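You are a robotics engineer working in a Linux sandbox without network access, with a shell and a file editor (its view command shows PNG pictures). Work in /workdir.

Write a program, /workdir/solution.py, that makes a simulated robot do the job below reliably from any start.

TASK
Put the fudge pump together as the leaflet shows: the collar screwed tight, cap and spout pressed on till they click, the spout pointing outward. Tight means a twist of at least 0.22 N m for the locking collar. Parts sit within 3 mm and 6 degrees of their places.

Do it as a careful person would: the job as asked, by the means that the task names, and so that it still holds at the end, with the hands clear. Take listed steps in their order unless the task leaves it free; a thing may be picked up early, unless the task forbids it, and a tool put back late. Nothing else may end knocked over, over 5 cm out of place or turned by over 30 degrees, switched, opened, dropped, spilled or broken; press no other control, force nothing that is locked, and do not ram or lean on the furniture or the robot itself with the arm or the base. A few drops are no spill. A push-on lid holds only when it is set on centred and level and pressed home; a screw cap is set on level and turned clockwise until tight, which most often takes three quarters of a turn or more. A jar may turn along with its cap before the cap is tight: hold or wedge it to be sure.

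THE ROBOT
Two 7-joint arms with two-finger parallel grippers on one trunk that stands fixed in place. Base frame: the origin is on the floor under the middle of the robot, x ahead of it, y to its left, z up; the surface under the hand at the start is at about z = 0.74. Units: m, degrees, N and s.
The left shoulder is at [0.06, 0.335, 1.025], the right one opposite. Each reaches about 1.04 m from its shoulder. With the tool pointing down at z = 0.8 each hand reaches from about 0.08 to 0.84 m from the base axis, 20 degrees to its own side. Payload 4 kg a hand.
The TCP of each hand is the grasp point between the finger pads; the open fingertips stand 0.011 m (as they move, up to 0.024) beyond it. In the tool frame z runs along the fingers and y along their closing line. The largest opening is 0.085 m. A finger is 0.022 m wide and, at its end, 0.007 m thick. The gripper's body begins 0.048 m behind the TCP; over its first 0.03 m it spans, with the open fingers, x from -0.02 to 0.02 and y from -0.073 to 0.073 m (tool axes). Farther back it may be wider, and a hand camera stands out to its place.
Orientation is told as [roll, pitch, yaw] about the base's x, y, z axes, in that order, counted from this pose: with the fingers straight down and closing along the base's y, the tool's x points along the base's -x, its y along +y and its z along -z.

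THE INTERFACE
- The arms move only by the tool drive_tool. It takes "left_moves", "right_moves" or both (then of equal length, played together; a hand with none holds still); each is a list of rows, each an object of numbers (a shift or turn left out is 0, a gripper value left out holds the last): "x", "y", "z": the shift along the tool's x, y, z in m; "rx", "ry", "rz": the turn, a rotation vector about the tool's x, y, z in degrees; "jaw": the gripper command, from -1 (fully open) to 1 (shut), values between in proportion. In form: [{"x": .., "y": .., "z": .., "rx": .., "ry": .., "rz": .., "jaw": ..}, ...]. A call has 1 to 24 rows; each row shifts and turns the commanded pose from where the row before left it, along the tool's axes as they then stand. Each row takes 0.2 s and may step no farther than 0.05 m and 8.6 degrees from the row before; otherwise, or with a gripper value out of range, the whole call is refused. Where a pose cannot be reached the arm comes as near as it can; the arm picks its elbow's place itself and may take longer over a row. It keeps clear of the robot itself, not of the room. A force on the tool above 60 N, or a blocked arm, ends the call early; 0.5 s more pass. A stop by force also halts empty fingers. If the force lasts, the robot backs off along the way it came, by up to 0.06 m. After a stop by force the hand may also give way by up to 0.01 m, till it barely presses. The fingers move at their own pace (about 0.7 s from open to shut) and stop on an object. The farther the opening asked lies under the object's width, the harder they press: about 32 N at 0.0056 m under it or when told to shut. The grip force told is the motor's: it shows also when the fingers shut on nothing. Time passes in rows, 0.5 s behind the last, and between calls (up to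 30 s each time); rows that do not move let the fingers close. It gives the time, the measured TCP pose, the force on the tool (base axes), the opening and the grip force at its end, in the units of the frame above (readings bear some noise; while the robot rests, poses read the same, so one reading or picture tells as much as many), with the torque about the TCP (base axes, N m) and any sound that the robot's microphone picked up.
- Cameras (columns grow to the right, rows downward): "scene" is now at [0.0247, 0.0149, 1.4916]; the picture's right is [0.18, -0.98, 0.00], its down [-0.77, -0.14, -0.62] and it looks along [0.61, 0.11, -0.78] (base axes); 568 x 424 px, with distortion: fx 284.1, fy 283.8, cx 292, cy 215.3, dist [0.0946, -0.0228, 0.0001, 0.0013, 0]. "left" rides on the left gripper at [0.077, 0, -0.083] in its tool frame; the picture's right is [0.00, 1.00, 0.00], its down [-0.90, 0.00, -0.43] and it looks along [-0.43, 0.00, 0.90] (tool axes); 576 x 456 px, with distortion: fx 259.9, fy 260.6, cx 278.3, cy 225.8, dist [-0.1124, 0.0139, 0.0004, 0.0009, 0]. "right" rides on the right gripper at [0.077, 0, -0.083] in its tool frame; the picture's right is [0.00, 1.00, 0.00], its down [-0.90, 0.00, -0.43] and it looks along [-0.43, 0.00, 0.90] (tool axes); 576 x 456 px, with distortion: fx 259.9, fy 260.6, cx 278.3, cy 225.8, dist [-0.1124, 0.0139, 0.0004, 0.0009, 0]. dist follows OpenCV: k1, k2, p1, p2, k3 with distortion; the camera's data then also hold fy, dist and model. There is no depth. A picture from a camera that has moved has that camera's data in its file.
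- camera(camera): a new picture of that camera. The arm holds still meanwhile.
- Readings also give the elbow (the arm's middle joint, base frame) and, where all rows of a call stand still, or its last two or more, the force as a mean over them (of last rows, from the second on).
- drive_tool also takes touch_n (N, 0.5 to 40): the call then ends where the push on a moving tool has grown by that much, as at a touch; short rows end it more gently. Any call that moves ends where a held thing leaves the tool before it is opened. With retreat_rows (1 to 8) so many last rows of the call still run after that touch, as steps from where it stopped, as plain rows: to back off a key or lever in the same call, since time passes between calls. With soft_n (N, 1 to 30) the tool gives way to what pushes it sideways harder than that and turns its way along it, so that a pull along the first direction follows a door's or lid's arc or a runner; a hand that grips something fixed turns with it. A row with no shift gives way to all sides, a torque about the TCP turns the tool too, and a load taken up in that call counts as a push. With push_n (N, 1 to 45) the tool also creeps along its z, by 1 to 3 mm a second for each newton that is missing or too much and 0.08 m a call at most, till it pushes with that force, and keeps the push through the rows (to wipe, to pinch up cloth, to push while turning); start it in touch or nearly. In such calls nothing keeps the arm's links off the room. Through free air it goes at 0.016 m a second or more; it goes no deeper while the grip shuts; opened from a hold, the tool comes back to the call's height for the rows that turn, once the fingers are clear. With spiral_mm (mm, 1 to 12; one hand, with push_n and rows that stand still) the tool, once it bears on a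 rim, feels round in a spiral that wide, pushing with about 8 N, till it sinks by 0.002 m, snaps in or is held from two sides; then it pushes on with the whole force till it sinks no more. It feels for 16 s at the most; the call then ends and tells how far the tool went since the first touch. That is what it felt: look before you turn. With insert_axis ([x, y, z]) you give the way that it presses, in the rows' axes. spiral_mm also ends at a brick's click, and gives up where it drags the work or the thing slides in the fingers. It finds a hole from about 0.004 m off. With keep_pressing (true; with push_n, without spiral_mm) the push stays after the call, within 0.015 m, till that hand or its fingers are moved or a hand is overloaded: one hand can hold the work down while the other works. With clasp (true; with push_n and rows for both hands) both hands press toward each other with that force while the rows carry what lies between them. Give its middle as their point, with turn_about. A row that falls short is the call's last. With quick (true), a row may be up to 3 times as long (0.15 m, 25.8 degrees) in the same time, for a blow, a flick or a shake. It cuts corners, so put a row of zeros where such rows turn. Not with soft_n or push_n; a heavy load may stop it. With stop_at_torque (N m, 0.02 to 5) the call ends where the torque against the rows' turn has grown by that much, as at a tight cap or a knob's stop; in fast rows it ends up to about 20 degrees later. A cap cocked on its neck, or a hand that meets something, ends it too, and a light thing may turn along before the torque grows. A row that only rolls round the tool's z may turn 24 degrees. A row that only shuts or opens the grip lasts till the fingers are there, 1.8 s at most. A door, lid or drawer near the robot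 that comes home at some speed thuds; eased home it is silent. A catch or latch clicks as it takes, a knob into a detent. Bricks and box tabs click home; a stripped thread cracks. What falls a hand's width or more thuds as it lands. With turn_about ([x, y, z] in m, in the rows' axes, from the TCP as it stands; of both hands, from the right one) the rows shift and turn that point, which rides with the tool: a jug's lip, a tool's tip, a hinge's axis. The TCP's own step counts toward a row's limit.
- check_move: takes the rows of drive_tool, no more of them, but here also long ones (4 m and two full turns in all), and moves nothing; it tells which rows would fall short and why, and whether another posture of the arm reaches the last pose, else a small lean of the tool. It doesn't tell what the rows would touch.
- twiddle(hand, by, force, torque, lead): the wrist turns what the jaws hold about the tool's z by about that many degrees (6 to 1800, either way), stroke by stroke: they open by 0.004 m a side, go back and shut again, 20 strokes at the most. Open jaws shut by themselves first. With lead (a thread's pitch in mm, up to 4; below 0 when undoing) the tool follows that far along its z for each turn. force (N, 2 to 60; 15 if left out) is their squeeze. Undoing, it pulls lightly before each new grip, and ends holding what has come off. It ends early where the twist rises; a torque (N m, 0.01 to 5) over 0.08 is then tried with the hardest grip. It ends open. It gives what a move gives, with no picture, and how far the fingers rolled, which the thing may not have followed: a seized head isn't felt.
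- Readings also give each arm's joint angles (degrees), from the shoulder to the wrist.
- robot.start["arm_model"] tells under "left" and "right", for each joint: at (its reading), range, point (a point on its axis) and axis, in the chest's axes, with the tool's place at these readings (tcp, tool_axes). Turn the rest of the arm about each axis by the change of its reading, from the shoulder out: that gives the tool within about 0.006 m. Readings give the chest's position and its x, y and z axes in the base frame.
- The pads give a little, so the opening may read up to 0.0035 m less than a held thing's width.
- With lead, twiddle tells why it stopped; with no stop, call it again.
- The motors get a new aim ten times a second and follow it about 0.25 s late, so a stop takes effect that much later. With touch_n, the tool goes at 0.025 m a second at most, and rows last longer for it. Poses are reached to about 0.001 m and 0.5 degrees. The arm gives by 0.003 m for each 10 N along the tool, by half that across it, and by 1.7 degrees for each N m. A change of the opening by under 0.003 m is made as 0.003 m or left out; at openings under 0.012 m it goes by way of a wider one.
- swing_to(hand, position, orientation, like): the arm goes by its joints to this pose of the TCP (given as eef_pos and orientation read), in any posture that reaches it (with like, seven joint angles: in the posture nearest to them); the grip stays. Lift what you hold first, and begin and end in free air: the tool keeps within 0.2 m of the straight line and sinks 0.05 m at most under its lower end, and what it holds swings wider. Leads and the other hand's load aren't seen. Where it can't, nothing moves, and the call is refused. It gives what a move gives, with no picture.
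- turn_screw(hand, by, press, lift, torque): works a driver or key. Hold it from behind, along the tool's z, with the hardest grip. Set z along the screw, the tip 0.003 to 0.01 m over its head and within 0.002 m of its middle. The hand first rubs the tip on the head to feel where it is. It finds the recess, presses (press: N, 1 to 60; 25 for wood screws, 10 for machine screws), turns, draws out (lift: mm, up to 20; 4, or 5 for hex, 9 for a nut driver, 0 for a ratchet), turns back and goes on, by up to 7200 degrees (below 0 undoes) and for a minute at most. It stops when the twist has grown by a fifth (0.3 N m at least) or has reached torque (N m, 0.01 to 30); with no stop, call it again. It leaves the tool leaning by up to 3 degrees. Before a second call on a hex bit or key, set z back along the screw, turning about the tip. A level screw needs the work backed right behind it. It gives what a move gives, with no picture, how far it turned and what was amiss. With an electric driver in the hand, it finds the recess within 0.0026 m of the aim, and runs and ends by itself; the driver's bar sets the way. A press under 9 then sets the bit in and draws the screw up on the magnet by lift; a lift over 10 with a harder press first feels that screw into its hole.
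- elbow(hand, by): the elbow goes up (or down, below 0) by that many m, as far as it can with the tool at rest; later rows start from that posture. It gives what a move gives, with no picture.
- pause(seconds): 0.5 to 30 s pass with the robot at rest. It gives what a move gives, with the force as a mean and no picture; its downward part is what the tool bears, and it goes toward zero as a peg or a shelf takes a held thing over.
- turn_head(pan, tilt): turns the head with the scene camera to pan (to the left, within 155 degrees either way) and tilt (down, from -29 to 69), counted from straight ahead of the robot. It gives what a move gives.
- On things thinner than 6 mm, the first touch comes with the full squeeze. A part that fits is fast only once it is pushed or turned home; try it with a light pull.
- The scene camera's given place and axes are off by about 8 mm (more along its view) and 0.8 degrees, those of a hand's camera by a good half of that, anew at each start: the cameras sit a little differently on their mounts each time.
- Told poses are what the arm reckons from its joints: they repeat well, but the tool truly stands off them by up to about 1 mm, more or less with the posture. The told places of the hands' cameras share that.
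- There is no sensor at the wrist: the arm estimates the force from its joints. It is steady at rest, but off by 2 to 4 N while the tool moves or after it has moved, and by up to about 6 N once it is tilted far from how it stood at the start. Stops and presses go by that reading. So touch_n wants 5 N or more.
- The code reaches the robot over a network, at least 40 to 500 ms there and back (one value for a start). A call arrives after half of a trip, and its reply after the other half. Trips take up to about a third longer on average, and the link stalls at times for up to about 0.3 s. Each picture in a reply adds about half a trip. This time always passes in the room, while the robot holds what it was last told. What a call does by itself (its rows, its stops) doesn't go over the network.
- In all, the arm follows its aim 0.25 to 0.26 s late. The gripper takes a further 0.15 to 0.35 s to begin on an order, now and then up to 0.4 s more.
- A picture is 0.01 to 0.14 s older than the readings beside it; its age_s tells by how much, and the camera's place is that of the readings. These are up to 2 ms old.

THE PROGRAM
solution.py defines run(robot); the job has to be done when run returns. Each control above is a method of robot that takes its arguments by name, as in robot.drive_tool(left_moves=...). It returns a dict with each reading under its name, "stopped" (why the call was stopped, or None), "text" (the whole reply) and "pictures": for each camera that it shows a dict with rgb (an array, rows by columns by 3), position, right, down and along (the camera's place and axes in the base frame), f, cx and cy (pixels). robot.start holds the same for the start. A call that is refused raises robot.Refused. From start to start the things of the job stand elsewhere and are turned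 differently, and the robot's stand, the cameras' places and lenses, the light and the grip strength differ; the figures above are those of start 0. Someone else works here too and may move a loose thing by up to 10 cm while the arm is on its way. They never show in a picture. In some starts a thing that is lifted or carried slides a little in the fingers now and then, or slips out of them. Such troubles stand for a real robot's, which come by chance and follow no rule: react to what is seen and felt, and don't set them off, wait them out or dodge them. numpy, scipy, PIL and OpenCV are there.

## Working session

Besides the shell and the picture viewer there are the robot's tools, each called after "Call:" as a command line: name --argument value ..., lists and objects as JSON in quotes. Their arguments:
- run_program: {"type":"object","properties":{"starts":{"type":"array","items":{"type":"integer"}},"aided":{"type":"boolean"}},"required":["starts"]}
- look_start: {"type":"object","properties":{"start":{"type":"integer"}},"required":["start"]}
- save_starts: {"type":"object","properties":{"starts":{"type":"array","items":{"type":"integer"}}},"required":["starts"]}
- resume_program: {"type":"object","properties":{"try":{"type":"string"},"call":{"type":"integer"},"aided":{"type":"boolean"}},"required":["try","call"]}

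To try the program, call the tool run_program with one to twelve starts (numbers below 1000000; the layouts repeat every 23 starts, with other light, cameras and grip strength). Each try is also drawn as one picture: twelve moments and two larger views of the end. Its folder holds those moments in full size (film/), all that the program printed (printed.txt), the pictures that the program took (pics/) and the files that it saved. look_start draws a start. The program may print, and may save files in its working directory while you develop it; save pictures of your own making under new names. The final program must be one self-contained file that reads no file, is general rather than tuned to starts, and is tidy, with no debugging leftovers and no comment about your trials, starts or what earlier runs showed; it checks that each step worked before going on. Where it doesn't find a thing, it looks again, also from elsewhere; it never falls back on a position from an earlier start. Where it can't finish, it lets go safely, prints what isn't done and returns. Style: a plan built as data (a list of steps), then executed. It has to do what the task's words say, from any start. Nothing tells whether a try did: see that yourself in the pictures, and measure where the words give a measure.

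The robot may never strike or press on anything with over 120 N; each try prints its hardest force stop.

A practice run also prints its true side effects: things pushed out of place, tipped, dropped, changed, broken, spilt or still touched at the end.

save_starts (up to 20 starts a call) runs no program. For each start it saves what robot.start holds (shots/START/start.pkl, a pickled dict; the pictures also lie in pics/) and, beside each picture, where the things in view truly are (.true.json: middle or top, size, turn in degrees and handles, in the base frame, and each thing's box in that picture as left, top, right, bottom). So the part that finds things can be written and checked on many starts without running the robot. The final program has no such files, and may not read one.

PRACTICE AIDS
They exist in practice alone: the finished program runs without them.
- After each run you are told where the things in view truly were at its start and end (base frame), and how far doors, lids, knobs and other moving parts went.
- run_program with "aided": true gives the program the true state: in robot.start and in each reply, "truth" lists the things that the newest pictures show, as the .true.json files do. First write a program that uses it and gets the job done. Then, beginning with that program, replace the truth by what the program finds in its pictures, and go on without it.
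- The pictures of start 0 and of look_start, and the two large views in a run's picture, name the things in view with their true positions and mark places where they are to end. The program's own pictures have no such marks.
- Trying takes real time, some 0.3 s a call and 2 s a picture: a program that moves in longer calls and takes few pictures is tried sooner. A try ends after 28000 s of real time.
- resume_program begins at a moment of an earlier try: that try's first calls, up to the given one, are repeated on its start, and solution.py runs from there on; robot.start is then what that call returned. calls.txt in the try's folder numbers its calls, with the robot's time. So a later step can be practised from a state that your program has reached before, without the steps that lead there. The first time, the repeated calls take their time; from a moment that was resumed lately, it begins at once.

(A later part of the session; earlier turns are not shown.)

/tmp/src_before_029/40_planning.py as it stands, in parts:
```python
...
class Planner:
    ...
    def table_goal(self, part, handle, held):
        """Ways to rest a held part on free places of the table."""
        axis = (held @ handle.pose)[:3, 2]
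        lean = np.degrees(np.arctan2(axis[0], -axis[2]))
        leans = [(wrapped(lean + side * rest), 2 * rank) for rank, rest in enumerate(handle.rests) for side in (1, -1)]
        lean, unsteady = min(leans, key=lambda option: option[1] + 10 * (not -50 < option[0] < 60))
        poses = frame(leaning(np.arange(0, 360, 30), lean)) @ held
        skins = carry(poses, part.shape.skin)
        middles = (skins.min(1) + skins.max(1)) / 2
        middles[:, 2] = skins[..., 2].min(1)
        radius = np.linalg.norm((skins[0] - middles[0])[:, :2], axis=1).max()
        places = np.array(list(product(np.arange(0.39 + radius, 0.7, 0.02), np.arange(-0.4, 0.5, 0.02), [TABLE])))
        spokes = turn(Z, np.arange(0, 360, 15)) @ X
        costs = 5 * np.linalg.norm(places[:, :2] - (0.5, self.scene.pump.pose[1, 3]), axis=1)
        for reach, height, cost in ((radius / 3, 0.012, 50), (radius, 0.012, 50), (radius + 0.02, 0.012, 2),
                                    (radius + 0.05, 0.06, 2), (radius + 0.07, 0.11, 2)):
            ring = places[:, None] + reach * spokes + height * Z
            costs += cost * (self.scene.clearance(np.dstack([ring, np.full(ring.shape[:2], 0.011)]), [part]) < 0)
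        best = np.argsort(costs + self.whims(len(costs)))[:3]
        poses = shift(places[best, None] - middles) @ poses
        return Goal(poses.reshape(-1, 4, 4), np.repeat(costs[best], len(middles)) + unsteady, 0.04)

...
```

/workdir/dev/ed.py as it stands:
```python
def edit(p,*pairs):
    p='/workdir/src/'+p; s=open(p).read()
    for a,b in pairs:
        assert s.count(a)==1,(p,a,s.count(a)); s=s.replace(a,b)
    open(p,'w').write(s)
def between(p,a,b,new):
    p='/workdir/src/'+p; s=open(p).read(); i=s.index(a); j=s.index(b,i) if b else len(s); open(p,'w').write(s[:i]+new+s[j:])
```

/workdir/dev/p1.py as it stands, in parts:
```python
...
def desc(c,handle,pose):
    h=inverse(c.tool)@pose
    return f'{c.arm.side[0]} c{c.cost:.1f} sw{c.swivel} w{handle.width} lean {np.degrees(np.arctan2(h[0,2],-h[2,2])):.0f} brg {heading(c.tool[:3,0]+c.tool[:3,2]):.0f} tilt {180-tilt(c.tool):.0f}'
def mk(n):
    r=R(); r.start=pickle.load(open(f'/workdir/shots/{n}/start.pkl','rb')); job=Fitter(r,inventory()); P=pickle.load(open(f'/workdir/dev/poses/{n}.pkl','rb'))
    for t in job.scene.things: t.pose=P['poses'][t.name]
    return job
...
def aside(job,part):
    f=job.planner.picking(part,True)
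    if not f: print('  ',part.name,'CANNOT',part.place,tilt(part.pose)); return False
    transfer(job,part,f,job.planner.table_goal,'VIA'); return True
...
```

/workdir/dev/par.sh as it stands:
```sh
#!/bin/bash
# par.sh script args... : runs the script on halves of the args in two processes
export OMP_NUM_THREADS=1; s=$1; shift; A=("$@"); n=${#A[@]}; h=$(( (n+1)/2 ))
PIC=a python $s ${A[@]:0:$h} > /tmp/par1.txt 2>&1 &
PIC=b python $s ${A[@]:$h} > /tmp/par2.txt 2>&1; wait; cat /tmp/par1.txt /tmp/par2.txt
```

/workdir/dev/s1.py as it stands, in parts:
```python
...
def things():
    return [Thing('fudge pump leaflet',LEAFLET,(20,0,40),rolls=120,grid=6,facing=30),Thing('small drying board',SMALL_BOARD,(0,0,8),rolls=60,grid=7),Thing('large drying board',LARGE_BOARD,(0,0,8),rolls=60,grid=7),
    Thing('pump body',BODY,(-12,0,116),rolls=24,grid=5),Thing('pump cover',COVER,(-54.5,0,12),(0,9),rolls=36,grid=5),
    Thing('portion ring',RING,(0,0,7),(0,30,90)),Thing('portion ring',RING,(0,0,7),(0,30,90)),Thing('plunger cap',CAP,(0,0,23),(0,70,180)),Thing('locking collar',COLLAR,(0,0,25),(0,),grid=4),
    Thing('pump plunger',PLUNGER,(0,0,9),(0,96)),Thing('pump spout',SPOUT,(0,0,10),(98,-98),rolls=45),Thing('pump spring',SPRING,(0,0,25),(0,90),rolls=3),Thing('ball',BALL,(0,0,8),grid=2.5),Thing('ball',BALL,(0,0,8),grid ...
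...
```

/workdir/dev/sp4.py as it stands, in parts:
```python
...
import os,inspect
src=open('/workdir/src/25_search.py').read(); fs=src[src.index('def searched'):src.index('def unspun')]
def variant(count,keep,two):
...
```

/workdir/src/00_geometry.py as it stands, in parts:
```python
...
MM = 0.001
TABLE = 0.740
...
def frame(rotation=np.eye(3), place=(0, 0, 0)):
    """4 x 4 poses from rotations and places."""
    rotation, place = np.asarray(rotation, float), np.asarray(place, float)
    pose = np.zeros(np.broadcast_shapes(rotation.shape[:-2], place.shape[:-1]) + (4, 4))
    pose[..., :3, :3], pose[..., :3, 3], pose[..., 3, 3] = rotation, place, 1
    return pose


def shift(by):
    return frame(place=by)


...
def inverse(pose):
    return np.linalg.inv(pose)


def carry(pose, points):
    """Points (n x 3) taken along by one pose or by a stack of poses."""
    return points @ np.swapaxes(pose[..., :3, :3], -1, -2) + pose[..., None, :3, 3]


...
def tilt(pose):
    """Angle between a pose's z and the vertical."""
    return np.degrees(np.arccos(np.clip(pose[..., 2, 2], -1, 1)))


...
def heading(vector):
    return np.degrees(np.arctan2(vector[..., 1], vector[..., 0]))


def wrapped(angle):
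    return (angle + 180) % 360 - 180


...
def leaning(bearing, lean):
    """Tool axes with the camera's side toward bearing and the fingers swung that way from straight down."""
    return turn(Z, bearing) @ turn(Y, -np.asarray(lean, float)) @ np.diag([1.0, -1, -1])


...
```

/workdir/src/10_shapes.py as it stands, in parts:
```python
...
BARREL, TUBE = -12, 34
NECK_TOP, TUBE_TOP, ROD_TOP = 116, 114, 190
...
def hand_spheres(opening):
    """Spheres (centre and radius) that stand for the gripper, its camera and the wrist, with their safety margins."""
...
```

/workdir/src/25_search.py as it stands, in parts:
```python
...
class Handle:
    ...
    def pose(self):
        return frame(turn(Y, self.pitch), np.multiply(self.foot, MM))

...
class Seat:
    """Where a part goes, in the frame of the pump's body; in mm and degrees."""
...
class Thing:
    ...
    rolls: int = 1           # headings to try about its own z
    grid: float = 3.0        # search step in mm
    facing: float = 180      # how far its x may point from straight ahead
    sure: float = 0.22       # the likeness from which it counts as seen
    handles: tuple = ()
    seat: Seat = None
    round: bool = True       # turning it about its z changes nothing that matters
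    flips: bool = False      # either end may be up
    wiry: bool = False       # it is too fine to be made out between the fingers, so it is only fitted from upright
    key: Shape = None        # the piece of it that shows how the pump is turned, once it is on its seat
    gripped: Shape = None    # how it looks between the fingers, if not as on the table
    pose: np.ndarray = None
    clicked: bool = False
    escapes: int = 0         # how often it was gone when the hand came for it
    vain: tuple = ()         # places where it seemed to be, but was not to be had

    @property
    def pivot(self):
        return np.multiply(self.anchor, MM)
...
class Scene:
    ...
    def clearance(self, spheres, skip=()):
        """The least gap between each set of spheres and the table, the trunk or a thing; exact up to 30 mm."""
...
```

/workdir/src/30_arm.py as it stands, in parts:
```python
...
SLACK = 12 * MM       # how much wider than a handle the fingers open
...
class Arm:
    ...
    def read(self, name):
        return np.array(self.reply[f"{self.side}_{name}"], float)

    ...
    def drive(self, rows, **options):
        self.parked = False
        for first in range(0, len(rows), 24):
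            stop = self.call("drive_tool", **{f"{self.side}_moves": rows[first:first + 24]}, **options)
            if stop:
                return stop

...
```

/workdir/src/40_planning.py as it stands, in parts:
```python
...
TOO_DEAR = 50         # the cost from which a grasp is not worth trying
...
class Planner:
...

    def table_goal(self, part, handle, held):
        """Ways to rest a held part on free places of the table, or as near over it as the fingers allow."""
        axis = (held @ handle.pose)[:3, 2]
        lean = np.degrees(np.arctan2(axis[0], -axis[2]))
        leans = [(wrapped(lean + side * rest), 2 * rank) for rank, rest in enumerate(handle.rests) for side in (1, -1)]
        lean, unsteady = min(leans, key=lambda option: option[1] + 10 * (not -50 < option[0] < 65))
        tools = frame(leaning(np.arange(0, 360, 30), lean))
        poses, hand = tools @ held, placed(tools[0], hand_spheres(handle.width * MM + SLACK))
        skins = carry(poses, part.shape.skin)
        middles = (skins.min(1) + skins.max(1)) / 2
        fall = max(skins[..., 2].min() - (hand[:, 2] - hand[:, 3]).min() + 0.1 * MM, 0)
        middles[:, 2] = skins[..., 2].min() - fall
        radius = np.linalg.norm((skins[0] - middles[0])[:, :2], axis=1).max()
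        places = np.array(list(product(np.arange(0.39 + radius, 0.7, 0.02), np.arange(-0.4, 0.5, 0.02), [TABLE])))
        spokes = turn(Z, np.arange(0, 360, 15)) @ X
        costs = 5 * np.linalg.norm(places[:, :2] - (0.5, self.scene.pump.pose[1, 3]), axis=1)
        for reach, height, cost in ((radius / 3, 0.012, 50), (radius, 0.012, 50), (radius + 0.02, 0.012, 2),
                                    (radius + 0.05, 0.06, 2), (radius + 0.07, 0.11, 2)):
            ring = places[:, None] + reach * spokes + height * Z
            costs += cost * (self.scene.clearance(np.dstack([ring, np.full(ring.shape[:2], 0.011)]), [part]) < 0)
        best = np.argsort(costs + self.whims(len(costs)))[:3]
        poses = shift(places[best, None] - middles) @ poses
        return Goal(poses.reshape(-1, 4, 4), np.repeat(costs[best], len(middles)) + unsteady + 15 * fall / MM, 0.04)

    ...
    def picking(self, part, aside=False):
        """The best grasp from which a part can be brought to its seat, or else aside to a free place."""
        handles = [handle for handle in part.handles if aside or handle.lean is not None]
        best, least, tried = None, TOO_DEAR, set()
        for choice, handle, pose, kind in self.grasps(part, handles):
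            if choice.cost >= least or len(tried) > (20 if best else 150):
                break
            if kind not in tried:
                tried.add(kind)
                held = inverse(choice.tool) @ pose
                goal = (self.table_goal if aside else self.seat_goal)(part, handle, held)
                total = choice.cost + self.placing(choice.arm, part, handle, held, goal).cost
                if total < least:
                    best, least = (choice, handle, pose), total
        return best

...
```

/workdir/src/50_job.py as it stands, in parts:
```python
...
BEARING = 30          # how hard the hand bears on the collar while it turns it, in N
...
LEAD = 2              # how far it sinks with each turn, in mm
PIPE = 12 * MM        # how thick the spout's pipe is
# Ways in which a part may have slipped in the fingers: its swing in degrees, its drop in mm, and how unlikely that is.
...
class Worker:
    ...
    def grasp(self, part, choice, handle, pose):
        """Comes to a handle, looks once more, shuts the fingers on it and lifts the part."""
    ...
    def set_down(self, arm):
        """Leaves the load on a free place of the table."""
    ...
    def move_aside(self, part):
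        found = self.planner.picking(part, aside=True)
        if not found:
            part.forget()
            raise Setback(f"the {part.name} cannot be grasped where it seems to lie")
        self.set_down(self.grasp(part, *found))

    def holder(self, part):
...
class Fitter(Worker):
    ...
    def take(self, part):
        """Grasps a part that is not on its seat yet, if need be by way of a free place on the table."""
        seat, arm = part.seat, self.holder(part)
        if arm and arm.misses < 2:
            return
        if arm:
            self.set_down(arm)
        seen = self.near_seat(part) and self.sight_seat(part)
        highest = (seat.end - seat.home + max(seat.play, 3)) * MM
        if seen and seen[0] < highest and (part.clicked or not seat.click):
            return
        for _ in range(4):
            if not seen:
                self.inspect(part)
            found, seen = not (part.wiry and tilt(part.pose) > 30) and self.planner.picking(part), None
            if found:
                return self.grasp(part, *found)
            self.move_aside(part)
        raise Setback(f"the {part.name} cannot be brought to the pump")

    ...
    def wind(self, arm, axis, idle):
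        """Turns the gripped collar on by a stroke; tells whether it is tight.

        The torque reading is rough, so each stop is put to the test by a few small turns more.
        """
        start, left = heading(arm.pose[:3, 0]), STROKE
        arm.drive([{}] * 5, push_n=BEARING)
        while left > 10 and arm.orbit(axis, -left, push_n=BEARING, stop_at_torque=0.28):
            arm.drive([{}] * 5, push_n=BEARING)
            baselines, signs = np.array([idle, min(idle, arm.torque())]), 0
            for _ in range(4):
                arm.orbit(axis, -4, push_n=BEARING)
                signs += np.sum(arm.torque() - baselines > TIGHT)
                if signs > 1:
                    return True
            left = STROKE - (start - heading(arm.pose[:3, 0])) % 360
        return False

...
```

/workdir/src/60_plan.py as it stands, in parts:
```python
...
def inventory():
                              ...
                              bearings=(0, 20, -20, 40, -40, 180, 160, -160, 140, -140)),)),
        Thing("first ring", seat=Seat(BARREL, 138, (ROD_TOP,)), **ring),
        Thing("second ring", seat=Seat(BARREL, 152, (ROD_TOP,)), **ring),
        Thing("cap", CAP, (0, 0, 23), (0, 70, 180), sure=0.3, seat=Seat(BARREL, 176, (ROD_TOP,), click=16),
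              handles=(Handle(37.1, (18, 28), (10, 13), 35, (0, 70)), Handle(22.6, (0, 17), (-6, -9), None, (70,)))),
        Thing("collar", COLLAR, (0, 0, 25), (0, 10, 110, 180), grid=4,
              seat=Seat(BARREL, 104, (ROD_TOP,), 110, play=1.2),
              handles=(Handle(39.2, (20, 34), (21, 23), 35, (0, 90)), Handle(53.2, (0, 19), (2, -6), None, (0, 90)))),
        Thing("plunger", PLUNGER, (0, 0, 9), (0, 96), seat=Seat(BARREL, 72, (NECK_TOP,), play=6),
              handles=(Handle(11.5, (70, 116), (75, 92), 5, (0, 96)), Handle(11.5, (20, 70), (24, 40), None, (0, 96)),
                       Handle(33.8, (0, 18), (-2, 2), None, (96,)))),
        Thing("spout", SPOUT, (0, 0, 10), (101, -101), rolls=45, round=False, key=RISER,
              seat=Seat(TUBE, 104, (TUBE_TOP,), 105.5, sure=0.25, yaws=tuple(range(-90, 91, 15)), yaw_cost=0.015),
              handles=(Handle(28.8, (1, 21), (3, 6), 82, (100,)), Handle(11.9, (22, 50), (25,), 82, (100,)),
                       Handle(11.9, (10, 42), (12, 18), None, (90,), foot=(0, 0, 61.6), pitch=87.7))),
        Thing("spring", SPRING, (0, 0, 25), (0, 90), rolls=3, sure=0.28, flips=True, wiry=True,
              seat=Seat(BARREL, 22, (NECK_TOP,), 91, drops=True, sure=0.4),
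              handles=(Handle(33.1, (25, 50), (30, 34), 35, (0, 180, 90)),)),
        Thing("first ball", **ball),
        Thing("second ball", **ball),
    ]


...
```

```bash
cd /workdir && cat > /tmp/e.py <<'E'
exec(open('/workdir/dev/ed.py').read())
edit('25_search.py',
('''    wiry: bool = False       # it is too fine to be made out between the fingers, so it is only fitted from upright
''','''    wiry: bool = False       # it is too fine to be made out between the fingers
    upright: bool = False    # a grip on it as it lies is too unsure for fitting it, so it is stood up first
'''))
s=open('/workdir/src/40_planning.py').read()
a=s.index('    def table_goal'); b=s.index('        radius = np.linalg.norm((skins')
s=s[:a]+'''    def resting(self, part, handle, held):
        """The best way for a held part to rest: its cost, the hand's lean, and the height of the table under the TCP.

        If the fingers reach lower than the part, it is let go from as near as they allow.
        """
        axis, hand = (held @ handle.pose)[:3, 2], hand_spheres(handle.width * MM + SLACK)
        options = []
        for (rank, rest), side in product(enumerate(handle.rests), (1, -1)):
            lean = wrapped(np.degrees(np.arctan2(axis[0], -axis[2])) + side * rest)
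            tool = frame(leaning(0, lean))
            foot = carry(tool @ held, part.shape.skin)[:, 2].min()
            fall = max(foot - (carry(tool, hand[:, :3])[:, 2] - hand[:, 3]).min() + 0.1 * MM, 0)
            unfit = not -50 < lean < 95, part.upright and rest % 180 > 0
            options.append((2 * rank + 10 * sum(unfit) + 15 * fall / MM, lean, foot - fall))
        return min(options)

    def table_goal(self, part, handle, held):
        """Ways to rest a held part on free places of the table."""
        unsteady, lean, floor = self.resting(part, handle, held)
        poses = frame(leaning(np.arange(0, 360, 30), lean)) @ held
        skins = carry(poses, part.shape.skin)
        middles = (skins.min(1) + skins.max(1)) / 2
        middles[:, 2] = floor
'''+s[b:]
s=s.replace(" + unsteady + 15 * fall / MM, 0.04)"," + unsteady, 0.04)")
open('/workdir/src/40_planning.py','w').write(s)
edit('50_job.py',
('''not (part.wiry and tilt(part.pose) > 30)''','''not (part.upright and tilt(part.pose) > 30)'''),
('''        self.set_down(self.grasp(part, *found))
''','''        arm = self.grasp(part, *found)
        arm.misses = MISSES
        self.set_down(arm)
'''),
('''        if arm and arm.misses < 2:''','''        if arm and arm.misses < MISSES:'''),
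('''PIPE = 12''','''MISSES = 2            # how often a part is offered to its seat before it is set down and taken anew
PIPE = 12'''),
('''        arm.drive([{}] * 5, push_n=BEARING)
        while''','''        for force in (BEARING / 2, BEARING):
            arm.drive([{}] * 5, push_n=force)
        while'''))
edit('60_plan.py',
('''(0, 96), seat=Seat(BARREL, 72, (NECK_TOP,), play=6),''','''(0, 96), upright=True, seat=Seat(BARREL, 72, (NECK_TOP,), play=6),'''),
('''flips=True, wiry=True,''','''flips=True, wiry=True, upright=True,'''))
E
python /tmp/e.py && cat > dev/p3.py <<'E'
exec(open('/workdir/dev/p1.py').read().split("def whole")[0])
name=os.environ.get('PART','plunger') if (os:=__import__('os')) else 0
for n in sys.argv[1:]:
    rnd=np.random.default_rng(int(n))
    for k in range(3):
        job=mk(n); part=job.scene.named[name]
        for t in list(job.scene.things):
            if 'ball' in t.name or (t.name=='spring' and name!='spring'): job.scene.things.remove(t)
        if k or tilt(part.pose)<30:
            if not k: continue
            rests=[r for r in part.rests() if tilt(r)>30]
            while True:
                p=shift((rnd.uniform(.4,.85),rnd.uniform(-.4,.45),TABLE))@rests[rnd.integers(len(rests))]
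                sk=carry(p,part.shape.skin); sk[:,2]=np.maximum(sk[:,2],TABLE+.004)
                if job.scene.clearance(np.c_[sk,np.full(len(sk),.002)][None],[part])[0]>0: break
            part.pose=p
        t0=time.time(); print('LAYOUT',n,k,part.place,f'head {heading(part.pose[:3,2]):.0f}')
        for r in range(4):
            if tilt(part.pose)<30 or tilt(part.pose)>150:
                f=job.planner.picking(part); print('   then',f and desc(*f),f'{time.time()-t0:.0f}s'); break
            if not aside(job,part): break
E
dev/par.sh dev/p3.py 8 10 12 0 1 2 3 4 5 6 2>&1 | cut -c1-200
```

```text
LAYOUT 8 0 [0.46 0.21 0.75] head 159
   plunger VIA l c4.5 sw0 w33.8 lean -105 brg -21 tilt 6 ptilt 99 | place c10.4 sw0 brg -0 (array([0.51, 0.04, 0.76]), np.float64(96.0))
   plunger VIA l c4.4 sw0 w33.8 lean 90 brg -180 tilt 6 ptilt 96 | place c10.4 sw0 brg -0 (array([0.39, 0.04, 0.76]), np.float64(96.0))
   plunger VIA l c4.4 sw0 w33.8 lean 90 brg -0 tilt 6 ptilt 96 | place c10.4 sw0 brg -0 (array([0.39, 0.04, 0.76]), np.float64(96.0))
   plunger VIA l c4.4 sw0 w33.8 lean 90 brg -0 tilt 6 ptilt 96 | place c10.4 sw0 brg -0 (array([0.39, 0.04, 0.76]), np.float64(96.0))
LAYOUT 8 1 [0.55 0.44 0.76] head -31
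   plunger VIA l c4.4 sw0 w33.8 lean 90 brg -31 tilt 6 ptilt 96 | place c10.4 sw0 brg -0 (array([0.39, 0.04, 0.76]), np.float64(96.0))
   plunger VIA l c4.4 sw0 w33.8 lean 90 brg 0 tilt 6 ptilt 96 | place c10.4 sw0 brg 0 (array([0.39, 0.04, 0.76]), np.float64(96.0))
   plunger VIA l c4.4 sw0 w33.8 lean 90 brg 0 tilt 6 ptilt 96 | place c10.4 sw0 brg 0 (array([0.39, 0.04, 0.76]), np.float64(96.0))
   plunger VIA l c4.4 sw0 w33.8 lean 90 brg 0 tilt 6 ptilt 96 | place c10.4 sw0 brg -0 (array([0.39, 0.04, 0.76]), np.float64(96.0))
LAYOUT 8 2 [0.75 0.34 0.76] head 19
   plunger VIA l c4.4 sw-35 w33.8 lean 150 brg 19 tilt 54 ptilt 96 | place c10.4 sw0 brg -120 (array([0.51, 0.11, 0.76]), np.float64(96.0))
    ROUTE FAIL carry plunger there is no free way
   plunger VIA l c4.1 sw0 w33.8 lean 150 brg -120 tilt 54 ptilt 96 | place c10.4 sw0 brg -120 (array([0.51, 0.11, 0.76]), np.float64(96.0))
   plunger VIA l c4.1 sw0 w33.8 lean 150 brg -120 tilt 54 ptilt 96 | place c10.4 sw0 brg -120 (array([0.51, 0.11, 0.76]), np.float64(96.0))
   plunger VIA l c4.1 sw0 w33.8 lean 150 brg -120 tilt 54 ptilt 96 | place c10.4 sw0 brg -120 (array([0.51, 0.11, 0.76]), np.float64(96.0))
LAYOUT 10 0 [0.57 0.15 0.76] head -89
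   plunger VIA l c4.4 sw0 w33.8 lean -135 brg 91 tilt 40 ptilt 95 | place c10.2 sw0 brg 30 (array([0.52, 0.12, 0.76]), np.float64(96.0))
   plunger VIA l c4.4 sw0 w33.8 lean -135 brg 30 tilt 39 ptilt 96 | place c10.2 sw0 brg 30 (array([0.52, 0.12, 0.76]), np.float64(96.0))
   plunger VIA l c4.4 sw0 w33.8 lean -135 brg 30 tilt 39 ptilt 96 | place c10.2 sw0 brg 30 (array([0.52, 0.12, 0.76]), np.float64(96.0))
   plunger VIA l c4.4 sw0 w33.8 lean -135 brg 30 tilt 39 ptilt 96 | place c10.2 sw0 brg 30 (array([0.52, 0.12, 0.76]), np.float64(96.0))
LAYOUT 10 1 [0.47 0.04 0.76] head -157
   plunger VIA l c4.4 sw0 w33.8 lean 90 brg -157 tilt 6 ptilt 96 | place c10.2 sw0 brg -0 (array([0.41, 0.1 , 0.76]), np.float64(96.0))
   plunger VIA l c4.4 sw0 w33.8 lean 90 brg 0 tilt 6 ptilt 96 | place c10.2 sw0 brg 0 (array([0.41, 0.1 , 0.76]), np.float64(96.0))
   plunger VIA l c4.4 sw0 w33.8 lean 90 brg -0 tilt 6 ptilt 96 | place c10.2 sw0 brg -0 (array([0.41, 0.1 , 0.76]), np.float64(96.0))
   plunger VIA l c4.4 sw0 w33.8 lean 90 brg -0 tilt 6 ptilt 96 | place c10.2 sw0 brg 0 (array([0.41, 0.1 , 0.76]), np.float64(96.0))
LAYOUT 10 2 [ 0.82 -0.28  0.76] head -98
   plunger VIA r c5.5 sw0 w33.8 lean -90 brg 68 tilt 16 ptilt 96 | place c10.2 sw0 brg 30 (array([0.52, 0.12, 0.76]), np.float64(96.0))
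   plunger VIA l c4.4 sw0 w33.8 lean -135 brg 30 tilt 39 ptilt 96 | place c10.2 sw0 brg 30 (array([0.52, 0.12, 0.76]), np.float64(96.0))
   plunger VIA l c4.4 sw0 w33.8 lean -135 brg 30 tilt 39 ptilt 96 | place c10.2 sw0 brg 30 (array([0.52, 0.12, 0.76]), np.float64(96.0))
   plunger VIA l c4.4 sw0 w33.8 lean -135 brg 30 tilt 39 ptilt 96 | place c10.2 sw0 brg 30 (array([0.52, 0.12, 0.76]), np.float64(96.0))
LAYOUT 12 0 [0.72 0.18 0.76] head -1
   plunger VIA r c4.4 sw0 w33.8 lean -135 brg 179 tilt 39 ptilt 96 | place c10.4 sw0 brg -90 (array([ 0.45, -0.02,  0.76]), np.float64(96.0))
   plunger VIA r c4.4 sw0 w33.8 lean -135 brg -90 tilt 39 ptilt 96 | place c10.4 sw0 brg -90 (array([ 0.45, -0.02,  0.76]), np.float64(96.0))
   plunger VIA r c4.4 sw0 w33.8 lean -135 brg -90 tilt 39 ptilt 96 | place c10.4 sw0 brg -90 (array([ 0.45, -0.02,  0.76]), np.float64(96.0))
   plunger VIA r c4.4 sw0 w33.8 lean -135 brg -90 tilt 39 ptilt 96 | place c10.4 sw0 brg -90 (array([ 0.45, -0.02,  0.76]), np.float64(96.0))
LAYOUT 12 1 [0.8  0.33 0.76] head -57
   plunger VIA l c4.0 sw0 w33.8 lean 150 brg -57 tilt 54 ptilt 96 | place c10.6 sw0 brg -120 (array([0.47, 0.09, 0.76]), np.float64(96.0))
   plunger VIA l c4.4 sw0 w33.8 lean -135 brg 60 tilt 39 ptilt 96 | place c10.4 sw0 brg 30 (array([0.5 , 0.06, 0.76]), np.float64(96.0))
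   plunger VIA l c4.4 sw0 w33.8 lean -135 brg 30 tilt 39 ptilt 96 | place c10.4 sw0 brg 30 (array([0.5 , 0.06, 0.76]), np.float64(96.0))
   plunger VIA l c4.4 sw0 w33.8 lean -135 brg 30 tilt 39 ptilt 96 | place c10.4 sw0 brg 30 (array([0.5 , 0.06, 0.76]), np.float64(96.0))
LAYOUT 12 2 [0.4  0.06 0.76] head 77
   plunger VIA l c4.4 sw0 w33.8 lean 90 brg 77 tilt 6 ptilt 96 | place c10.4 sw0 brg 0 (array([0.39, 0.04, 0.76]), np.float64(96.0))
   plunger VIA l c4.4 sw0 w33.8 lean 90 brg -0 tilt 6 ptilt 96 | place c10.4 sw0 brg -0 (array([0.39, 0.04, 0.76]), np.float64(96.0))
   plunger VIA l c4.4 sw0 w33.8 lean 90 brg 0 tilt 6 ptilt 96 | place c10.4 sw0 brg -0 (array([0.39, 0.04, 0.76]), np.float64(96.0))
   plunger VIA l c4.4 sw0 w33.8 lean 90 brg 0 tilt 6 ptilt 96 | place c10.4 sw0 brg -0 (array([0.39, 0.04, 0.76]), np.float64(96.0))
LAYOUT 0 1 [0.41 0.29 0.76] head -82
   plunger VIA r c4.4 sw0 w33.8 lean -45 brg 98 tilt 51 ptilt 96 | place c10.1 sw0 brg 120 (array([0.47, 0.13, 0.76]), np.float64(96.0))
   plunger VIA r c4.4 sw0 w33.8 lean -45 brg 120 tilt 51 ptilt 96 | place c10.1 sw0 brg 120 (array([0.47, 0.13, 0.76]), np.float64(96.0))
   plunger VIA r c4.4 sw0 w33.8 lean -45 brg 120 tilt 51 ptilt 96 | place c10.1 sw0 brg 120 (array([0.47, 0.13, 0.76]), np.float64(96.0))
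   plunger VIA r c4.4 sw0 w33.8 lean -45 brg 120 tilt 51 ptilt 96 | place c10.1 sw0 brg 120 (array([0.47, 0.13, 0.76]), np.float64(96.0))
LAYOUT 0 2 [0.81 0.12 0.76] head -107
   plunger VIA r c6.3 sw0 w11.5 lean 60 brg -107 tilt 36 ptilt 96 | place c0.1 sw0 brg 120 (array([0.51, 0.08, 0.74]), np.float64(0.0))
   then l c0.6 sw0 w11.5 lean 0 brg -167 tilt 0 4s
LAYOUT 1 1 [ 0.65 -0.38  0.76] head 52
   plunger VIA r c4.2 sw0 w33.8 lean 150 brg 52 tilt 54 ptilt 96 | place c10.1 sw0 brg 120 (array([0.51, 0.01, 0.76]), np.float64(96.0))
   plunger VIA r c4.0 sw0 w33.8 lean 150 brg 120 tilt 54 ptilt 96 | place c10.1 sw0 brg 120 (array([0.51, 0.01, 0.76]), np.float64(96.0))
   plunger VIA r c4.0 sw0 w33.8 lean 150 brg 120 tilt 54 ptilt 96 | place c10.1 sw0 brg 120 (array([0.51, 0.01, 0.76]), np.float64(96.0))
   plunger VIA r c4.0 sw0 w33.8 lean 150 brg 120 tilt 54 ptilt 96 | place c10.1 sw0 brg 120 (array([0.51, 0.01, 0.76]), np.float64(96.0))
LAYOUT 1 2 [ 0.75 -0.14  0.76] head 27
   plunger VIA r c4.5 sw0 w33.8 lean 105 brg 27 tilt 9 ptilt 96 | place c10.1 sw0 brg 60 (array([0.47, 0.01, 0.76]), np.float64(96.0))
   plunger VIA l c4.4 sw0 w33.8 lean 90 brg 60 tilt 6 ptilt 96 | place c10.1 sw0 brg -0 (array([0.43, 0.06, 0.76]), np.float64(96.0))
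   plunger VIA l c4.4 sw0 w33.8 lean 90 brg -0 tilt 6 ptilt 96 | place c10.1 sw0 brg 0 (array([0.43, 0.06, 0.76]), np.float64(96.0))
   plunger VIA l c4.4 sw0 w33.8 lean 90 brg -0 tilt 6 ptilt 96 | place c10.1 sw0 brg 0 (array([0.43, 0.06, 0.76]), np.float64(96.0))
LAYOUT 2 1 [0.44 0.11 0.76] head -157
   plunger VIA l c4.4 sw0 w33.8 lean -135 brg 23 tilt 39 ptilt 96 | place c10.1 sw0 brg 60 (array([0.51, 0.07, 0.76]), np.float64(96.0))
   plunger VIA l c4.0 sw0 w33.8 lean 150 brg -120 tilt 54 ptilt 96 | place c10.1 sw0 brg -120 (array([0.51, 0.07, 0.76]), np.float64(96.0))
   plunger VIA l c4.0 sw0 w33.8 lean 150 brg -120 tilt 54 ptilt 96 | place c10.1 sw0 brg -120 (array([0.51, 0.07, 0.76]), np.float64(96.0))
   plunger VIA l c4.0 sw0 w33.8 lean 150 brg -120 tilt 54 ptilt 96 | place c10.1 sw0 brg -120 (array([0.51, 0.07, 0.76]), np.float64(96.0))
LAYOUT 2 2 [0.52 0.16 0.76] head -73
   plunger VIA l c4.4 sw0 w33.8 lean -135 brg 107 tilt 39 ptilt 96 | place c10.1 sw0 brg 60 (array([0.51, 0.07, 0.76]), np.float64(96.0))
   plunger VIA l c4.0 sw0 w33.8 lean 150 brg -120 tilt 54 ptilt 96 | place c10.1 sw0 brg -120 (array([0.51, 0.07, 0.76]), np.float64(96.0))
   plunger VIA l c4.0 sw0 w33.8 lean 150 brg -120 tilt 54 ptilt 96 | place c10.1 sw0 brg -120 (array([0.51, 0.07, 0.76]), np.float64(96.0))
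   plunger VIA l c4.0 sw0 w33.8 lean 150 brg -120 tilt 54 ptilt 96 | place c10.1 sw0 brg -120 (array([0.51, 0.07, 0.76]), np.float64(96.0))
LAYOUT 3 1 [ 0.44 -0.2   0.76] head -31
   plunger VIA l c4.4 sw0 w33.8 lean 90 brg -31 tilt 6 ptilt 96 | place c10.3 sw0 brg -0 (array([0.41, 0.04, 0.76]), np.float64(96.0))
   plunger VIA l c4.4 sw0 w33.8 lean 90 brg 0 tilt 6 ptilt 96 | place c10.3 sw0 brg 0 (array([0.41, 0.04, 0.76]), np.float64(96.0))
   plunger VIA l c4.4 sw0 w33.8 lean 90 brg 0 tilt 6 ptilt 96 | place c10.3 sw0 brg 0 (array([0.41, 0.04, 0.76]), np.float64(96.0))
   plunger VIA l c4.4 sw0 w33.8 lean 90 brg 0 tilt 6 ptilt 96 | place c10.3 sw0 brg -0 (array([0.41, 0.04, 0.76]), np.float64(96.0))
LAYOUT 3 2 [0.4  0.43 0.76] head -115
   plunger VIA l c4.4 sw0 w33.8 lean -135 brg 65 tilt 39 ptilt 96 | place c10.3 sw0 brg 60 (array([0.49, 0.09, 0.76]), np.float64(96.0))
   plunger VIA l c4.1 sw0 w33.8 lean 150 brg -120 tilt 54 ptilt 96 | place c10.4 sw0 brg -120 (array([0.49, 0.09, 0.76]), np.float64(96.0))
   plunger VIA l c4.1 sw0 w33.8 lean 150 brg -120 tilt 54 ptilt 96 | place c10.4 sw0 brg -120 (array([0.49, 0.09, 0.76]), np.float64(96.0))
   plunger VIA l c4.1 sw0 w33.8 lean 150 brg -120 tilt 54 ptilt 96 | place c10.4 sw0 brg -120 (array([0.49, 0.09, 0.76]), np.float64(96.0))
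LAYOUT 4 1 [0.44 0.12 0.76] head -107
   plunger VIA l c4.4 sw0 w33.8 lean -135 brg 73 tilt 39 ptilt 96 | place c10.7 sw0 brg 60 (array([ 0.49, -0.05,  0.76]), np.float64(96.0))
   plunger VIA l c4.0 sw0 w33.8 lean 150 brg -120 tilt 54 ptilt 96 | place c10.7 sw0 brg -120 (array([ 0.49, -0.05,  0.76]), np.float64(96.0))
   plunger VIA l c4.0 sw0 w33.8 lean 150 brg -120 tilt 54 ptilt 96 | place c10.7 sw0 brg -120 (array([ 0.49, -0.05,  0.76]), np.float64(96.0))
   plunger VIA l c4.0 sw0 w33.8 lean 150 brg -120 tilt 54 ptilt 96 | place c10.7 sw0 brg -120 (array([ 0.49, -0.05,  0.76]), np.float64(96.0))
LAYOUT 4 2 [0.76 0.44 0.76] head 61
   plunger VIA l c4.0 sw0 w33.8 lean 150 brg 61 tilt 54 ptilt 96 | place c10.7 sw0 brg -120 (array([ 0.49, -0.05,  0.76]), np.float64(96.0))
    ROUTE FAIL carry plunger there is no free way
   plunger VIA l c4.0 sw0 w33.8 lean 150 brg -120 tilt 54 ptilt 96 | place c10.7 sw0 brg -120 (array([ 0.49, -0.05,  0.76]), np.float64(96.0))
   plunger VIA l c4.0 sw0 w33.8 lean 150 brg -120 tilt 54 ptilt 96 | place c10.7 sw0 brg -120 (array([ 0.49, -0.05,  0.76]), np.float64(96.0))
   plunger VIA l c4.0 sw0 w33.8 lean 150 brg -120 tilt 54 ptilt 96 | place c10.7 sw0 brg -120 (array([ 0.49, -0.05,  0.76]), np.float64(96.0))
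LAYOUT 5 1 [0.42 0.45 0.76] head -82
   plunger VIA l c4.4 sw0 w33.8 lean -135 brg 98 tilt 39 ptilt 96 | place c10.1 sw0 brg 60 (array([0.51, 0.13, 0.76]), np.float64(96.0))
   plunger VIA l c4.1 sw0 w33.8 lean 150 brg -120 tilt 54 ptilt 96 | place c10.2 sw0 brg -120 (array([0.51, 0.13, 0.76]), np.float64(96.0))
   plunger VIA l c4.1 sw0 w33.8 lean 150 brg -120 tilt 54 ptilt 96 | place c10.2 sw0 brg -120 (array([0.51, 0.13, 0.76]), np.float64(96.0))
   plunger VIA l c4.1 sw0 w33.8 lean 150 brg -120 tilt 54 ptilt 96 | place c10.2 sw0 brg -120 (array([0.51, 0.13, 0.76]), np.float64(96.0))
LAYOUT 5 2 [0.84 0.36 0.76] head 61
   plunger VIA l c4.8 sw0 w33.8 lean -120 brg -119 tilt 24 ptilt 96 | place c10.1 sw0 brg 60 (array([0.51, 0.13, 0.76]), np.float64(96.0))
   plunger VIA l c4.1 sw0 w33.8 lean 150 brg -120 tilt 54 ptilt 96 | place c10.2 sw0 brg -120 (array([0.51, 0.13, 0.76]), np.float64(96.0))
   plunger VIA l c4.1 sw0 w33.8 lean 150 brg -120 tilt 54 ptilt 96 | place c10.2 sw0 brg -120 (array([0.51, 0.13, 0.76]), np.float64(96.0))
   plunger VIA l c4.1 sw0 w33.8 lean 150 brg -120 tilt 54 ptilt 96 | place c10.2 sw0 brg -120 (array([0.51, 0.13, 0.76]), np.float64(96.0))
LAYOUT 6 1 [0.57 0.44 0.76] head 36
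   plunger VIA l c5.2 sw0 w33.8 lean 90 brg 36 tilt 6 ptilt 96 | place c10.1 sw0 brg 0 (array([0.43, 0.04, 0.76]), np.float64(96.0))
   plunger VIA l c4.4 sw0 w33.8 lean 90 brg -0 tilt 6 ptilt 96 | place c10.1 sw0 brg 0 (array([0.43, 0.04, 0.76]), np.float64(96.0))
   plunger VIA l c4.4 sw0 w33.8 lean 90 brg 0 tilt 6 ptilt 96 | place c10.1 sw0 brg -0 (array([0.43, 0.04, 0.76]), np.float64(96.0))
   plunger VIA l c4.4 sw0 w33.8 lean 90 brg 0 tilt 6 ptilt 96 | place c10.1 sw0 brg -0 (array([0.43, 0.04, 0.76]), np.float64(96.0))
LAYOUT 6 2 [0.68 0.17 0.76] head 178
   plunger VIA l c5.0 sw0 w33.8 lean -90 brg -2 tilt 6 ptilt 96 | place c10.1 sw0 brg -0 (array([0.55, 0.04, 0.76]), np.float64(96.0))
   plunger VIA r c4.4 sw0 w33.8 lean 90 brg -180 tilt 6 ptilt 96 | place c10.1 sw0 brg 0 (array([0.43, 0.04, 0.76]), np.float64(96.0))
   plunger VIA l c4.4 sw0 w33.8 lean 90 brg -0 tilt 6 ptilt 96 | place c10.1 sw0 brg 0 (array([0.43, 0.04, 0.76]), np.float64(96.0))
   plunger VIA l c4.4 sw0 w33.8 lean 90 brg 0 tilt 6 ptilt 96 | place c10.1 sw0 brg 0 (array([0.43, 0.04, 0.76]), np.float64(96.0))
```

```bash
cd /workdir && cat > /tmp/e.py <<'E'
exec(open('/workdir/dev/ed.py').read())
edit('40_planning.py',
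('''            if choice.cost >= least or len(tried) > (20 if best else 150):
                break
            if kind not in tried:
                tried.add(kind)
                held = inverse(choice.tool) @ pose
''','''            if choice.cost >= least or len(tried) > (20 if least < TOO_DEAR / 4 else 150):
                break
            held = inverse(choice.tool) @ pose
            if kind not in tried and not (aside and choice.cost + self.resting(part, handle, held)[0] >= least):
                tried.add(kind)
'''))
E
python /tmp/e.py; dev/par.sh dev/p3.py 8 10 12 0 1 2 3 4 5 6 2>&1 | cut -c1-170 | sed 's/array//;s/np.float64//;s/plunger VIA//'
```

```text
LAYOUT 8 0 [0.46 0.21 0.75] head 159
    l c4.5 sw0 w33.8 lean -105 brg -21 tilt 6 ptilt 99 | place c10.4 sw0 brg -0 (([0.51, 0.04, 0.76]), (96.0))
    l c6.7 sw-35 w11.5 lean 75 brg -180 tilt 21 ptilt 96 | place c0.2 sw0 brg -120 (([0.49, 0.  , 0.74]), (0.0))
   then l c0.7 sw0 w11.5 lean 12 brg -73 tilt 12 7s
LAYOUT 8 1 [0.55 0.44 0.76] head -31
    l c6.3 sw0 w11.5 lean 75 brg -31 tilt 21 ptilt 96 | place c0.2 sw0 brg -120 (([0.49, 0.  , 0.74]), (0.0))
   then l c0.7 sw0 w11.5 lean 12 brg -99 tilt 12 5s
LAYOUT 8 2 [0.75 0.34 0.76] head 19
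    l c4.4 sw-35 w33.8 lean 150 brg 19 tilt 54 ptilt 96 | place c10.4 sw0 brg -120 (([0.51, 0.11, 0.76]), (96.0))
    ROUTE FAIL carry plunger there is no free way
    l c6.3 sw0 w11.5 lean 75 brg -120 tilt 21 ptilt 96 | place c0.2 sw0 brg -120 (([0.49, 0.  , 0.74]), (0.0))
   then l c0.7 sw0 w11.5 lean 12 brg -117 tilt 12 9s
LAYOUT 10 0 [0.57 0.15 0.76] head -89
    r c9.7 sw0 w11.5 lean 45 brg 91 tilt 50 ptilt 95 | place c0.1 sw0 brg 90 (([0.51, 0.08, 0.74]), (0.0))
   then l c0.6 sw0 w11.5 lean 0 brg 89 tilt 0 5s
LAYOUT 10 1 [0.47 0.04 0.76] head -157
    l c6.7 sw-35 w11.5 lean 75 brg -157 tilt 21 ptilt 96 | place c0.4 sw-35 brg -120 (([0.51, 0.08, 0.74]), (0.0))
   then l c0.6 sw0 w11.5 lean 0 brg -110 tilt 0 6s
LAYOUT 10 2 [ 0.82 -0.28  0.76] head -98
    r c8.0 sw0 w11.5 lean 60 brg -41 tilt 39 ptilt 96 | place c0.1 sw0 brg 120 (([0.51, 0.08, 0.74]), (0.0))
   then l c0.6 sw0 w11.5 lean -0 brg -52 tilt 0 5s
LAYOUT 12 0 [0.72 0.18 0.76] head -1
    r c4.4 sw0 w33.8 lean -135 brg 179 tilt 39 ptilt 96 | place c10.4 sw0 brg -90 (([ 0.45, -0.02,  0.76]), (96.0))
    l c6.3 sw0 w11.5 lean 60 brg 90 tilt 36 ptilt 96 | place c0.1 sw0 brg -120 (([0.49, 0.  , 0.74]), (0.0))
   then l c0.7 sw0 w11.5 lean 12 brg -119 tilt 12 12s
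LAYOUT 12 1 [0.8  0.33 0.76] head -57
    l c4.0 sw0 w33.8 lean 150 brg -57 tilt 54 ptilt 96 | place c10.6 sw0 brg -120 (([0.47, 0.09, 0.76]), (96.0))
    l c6.6 sw-35 w11.5 lean 60 brg -120 tilt 36 ptilt 96 | place c0.1 sw0 brg -120 (([0.49, 0.  , 0.74]), (0.0))
   then l c0.7 sw0 w11.5 lean 12 brg -52 tilt 12 11s
LAYOUT 12 2 [0.4  0.06 0.76] head 77
    l c6.3 sw0 w11.5 lean 60 brg 77 tilt 36 ptilt 96 | place c0.1 sw0 brg -120 (([0.49, 0.  , 0.74]), (0.0))
   then l c0.7 sw0 w11.5 lean 12 brg 70 tilt 12 8s
LAYOUT 0 1 [0.41 0.29 0.76] head -82
    r c6.1 sw0 w11.5 lean -45 brg 98 tilt 51 ptilt 96 | place c0.1 sw0 brg 90 (([0.51, 0.08, 0.74]), (0.0))
   then l c0.6 sw0 w11.5 lean 0 brg 91 tilt 0 5s
LAYOUT 0 2 [0.81 0.12 0.76] head -107
    r c6.3 sw0 w11.5 lean 60 brg -107 tilt 36 ptilt 96 | place c0.1 sw0 brg 120 (([0.51, 0.08, 0.74]), (0.0))
   then l c0.6 sw0 w11.5 lean 0 brg -167 tilt 0 4s
LAYOUT 1 1 [ 0.65 -0.38  0.76] head 52
    r c6.3 sw0 w11.5 lean 75 brg 52 tilt 21 ptilt 96 | place c1.5 sw-35 brg 60 (([0.51, 0.08, 0.74]), (0.0))
   then l c0.6 sw0 w11.5 lean 0 brg -38 tilt 0 5s
LAYOUT 1 2 [ 0.75 -0.14  0.76] head 27
    r c4.5 sw0 w33.8 lean 105 brg 27 tilt 9 ptilt 96 | place c10.1 sw0 brg 60 (([0.47, 0.01, 0.76]), (96.0))
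    l c6.1 sw0 w11.5 lean -45 brg -120 tilt 51 ptilt 96 | place c0.1 sw0 brg 180 (([0.51, 0.08, 0.74]), (0.0))
   then l c0.6 sw0 w11.5 lean 0 brg 56 tilt 0 7s
LAYOUT 2 1 [0.44 0.11 0.76] head -157
    l c7.1 sw-35 w11.5 lean 75 brg -157 tilt 21 ptilt 96 | place c0.3 sw0 brg -120 (([0.49, 0.04, 0.74]), (0.0))
   then l c0.6 sw0 w11.5 lean 0 brg -110 tilt 0 5s
LAYOUT 2 2 [0.52 0.16 0.76] head -73
    r c6.3 sw0 w11.5 lean 60 brg -73 tilt 36 ptilt 96 | place c0.0 sw0 brg 120 (([0.51, 0.04, 0.74]), (0.0))
   then l c0.6 sw0 w11.5 lean 0 brg 73 tilt 0 5s
LAYOUT 3 1 [ 0.44 -0.2   0.76] head -31
    r c6.3 sw0 w11.5 lean 60 brg -31 tilt 36 ptilt 96 | place c0.1 sw0 brg 120 (([0.49, 0.  , 0.74]), (0.0))
   then l c0.7 sw0 w11.5 lean 12 brg -88 tilt 12 6s
LAYOUT 3 2 [0.4  0.43 0.76] head -115
    r c6.4 sw-35 w11.5 lean -45 brg 65 tilt 51 ptilt 96 | place c0.1 sw0 brg 90 (([0.49, 0.  , 0.74]), (0.0))
   then l c0.7 sw0 w11.5 lean 12 brg 93 tilt 12 5s
LAYOUT 4 1 [0.44 0.12 0.76] head -107
    l c6.3 sw0 w11.5 lean 90 brg -107 tilt 6 ptilt 96 | place c3.3 sw-35 brg -60 (([ 0.51, -0.02,  0.74]), (0.0))
   then l c0.6 sw0 w11.5 lean -0 brg -166 tilt 0 9s
LAYOUT 4 2 [0.76 0.44 0.76] head 61
    l c4.0 sw0 w33.8 lean 150 brg 61 tilt 54 ptilt 96 | place c10.7 sw0 brg -120 (([ 0.49, -0.05,  0.76]), (96.0))
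    ROUTE FAIL carry plunger there is no free way
    l c6.7 sw-35 w11.5 lean 75 brg -120 tilt 21 ptilt 96 | place c0.6 sw-35 brg -120 (([0.47, 0.08, 0.74]), (0.0))
   then l c0.6 sw0 w11.5 lean 0 brg -135 tilt 0 11s
LAYOUT 5 1 [0.42 0.45 0.76] head -82
    r c6.1 sw0 w11.5 lean -45 brg 98 tilt 51 ptilt 96 | place c0.1 sw0 brg 90 (([0.51, 0.08, 0.74]), (0.0))
   then l c0.6 sw0 w11.5 lean 0 brg 91 tilt 0 5s
LAYOUT 5 2 [0.84 0.36 0.76] head 61
    l c4.8 sw0 w33.8 lean -120 brg -119 tilt 24 ptilt 96 | place c10.1 sw0 brg 60 (([0.51, 0.13, 0.76]), (96.0))
    r c6.6 sw0 w11.5 lean 60 brg -120 tilt 36 ptilt 96 | place c0.1 sw0 brg 120 (([0.51, 0.08, 0.74]), (0.0))
   then l c0.6 sw0 w11.5 lean -0 brg -52 tilt 0 7s
LAYOUT 6 1 [0.57 0.44 0.76] head 36
    l c6.3 sw0 w11.5 lean 75 brg 36 tilt 21 ptilt 96 | place c0.3 sw0 brg -120 (([0.49, 0.04, 0.74]), (0.0))
   then l c0.7 sw0 w11.5 lean 12 brg -57 tilt 12 5s
LAYOUT 6 2 [0.68 0.17 0.76] head 178
    r c7.3 sw0 w11.5 lean 75 brg 178 tilt 21 ptilt 96 | place c0.2 sw0 brg 120 (([0.49, 0.04, 0.74]), (0.0))
   then l c0.7 sw0 w11.5 lean 12 brg -156 tilt 12 6s
```

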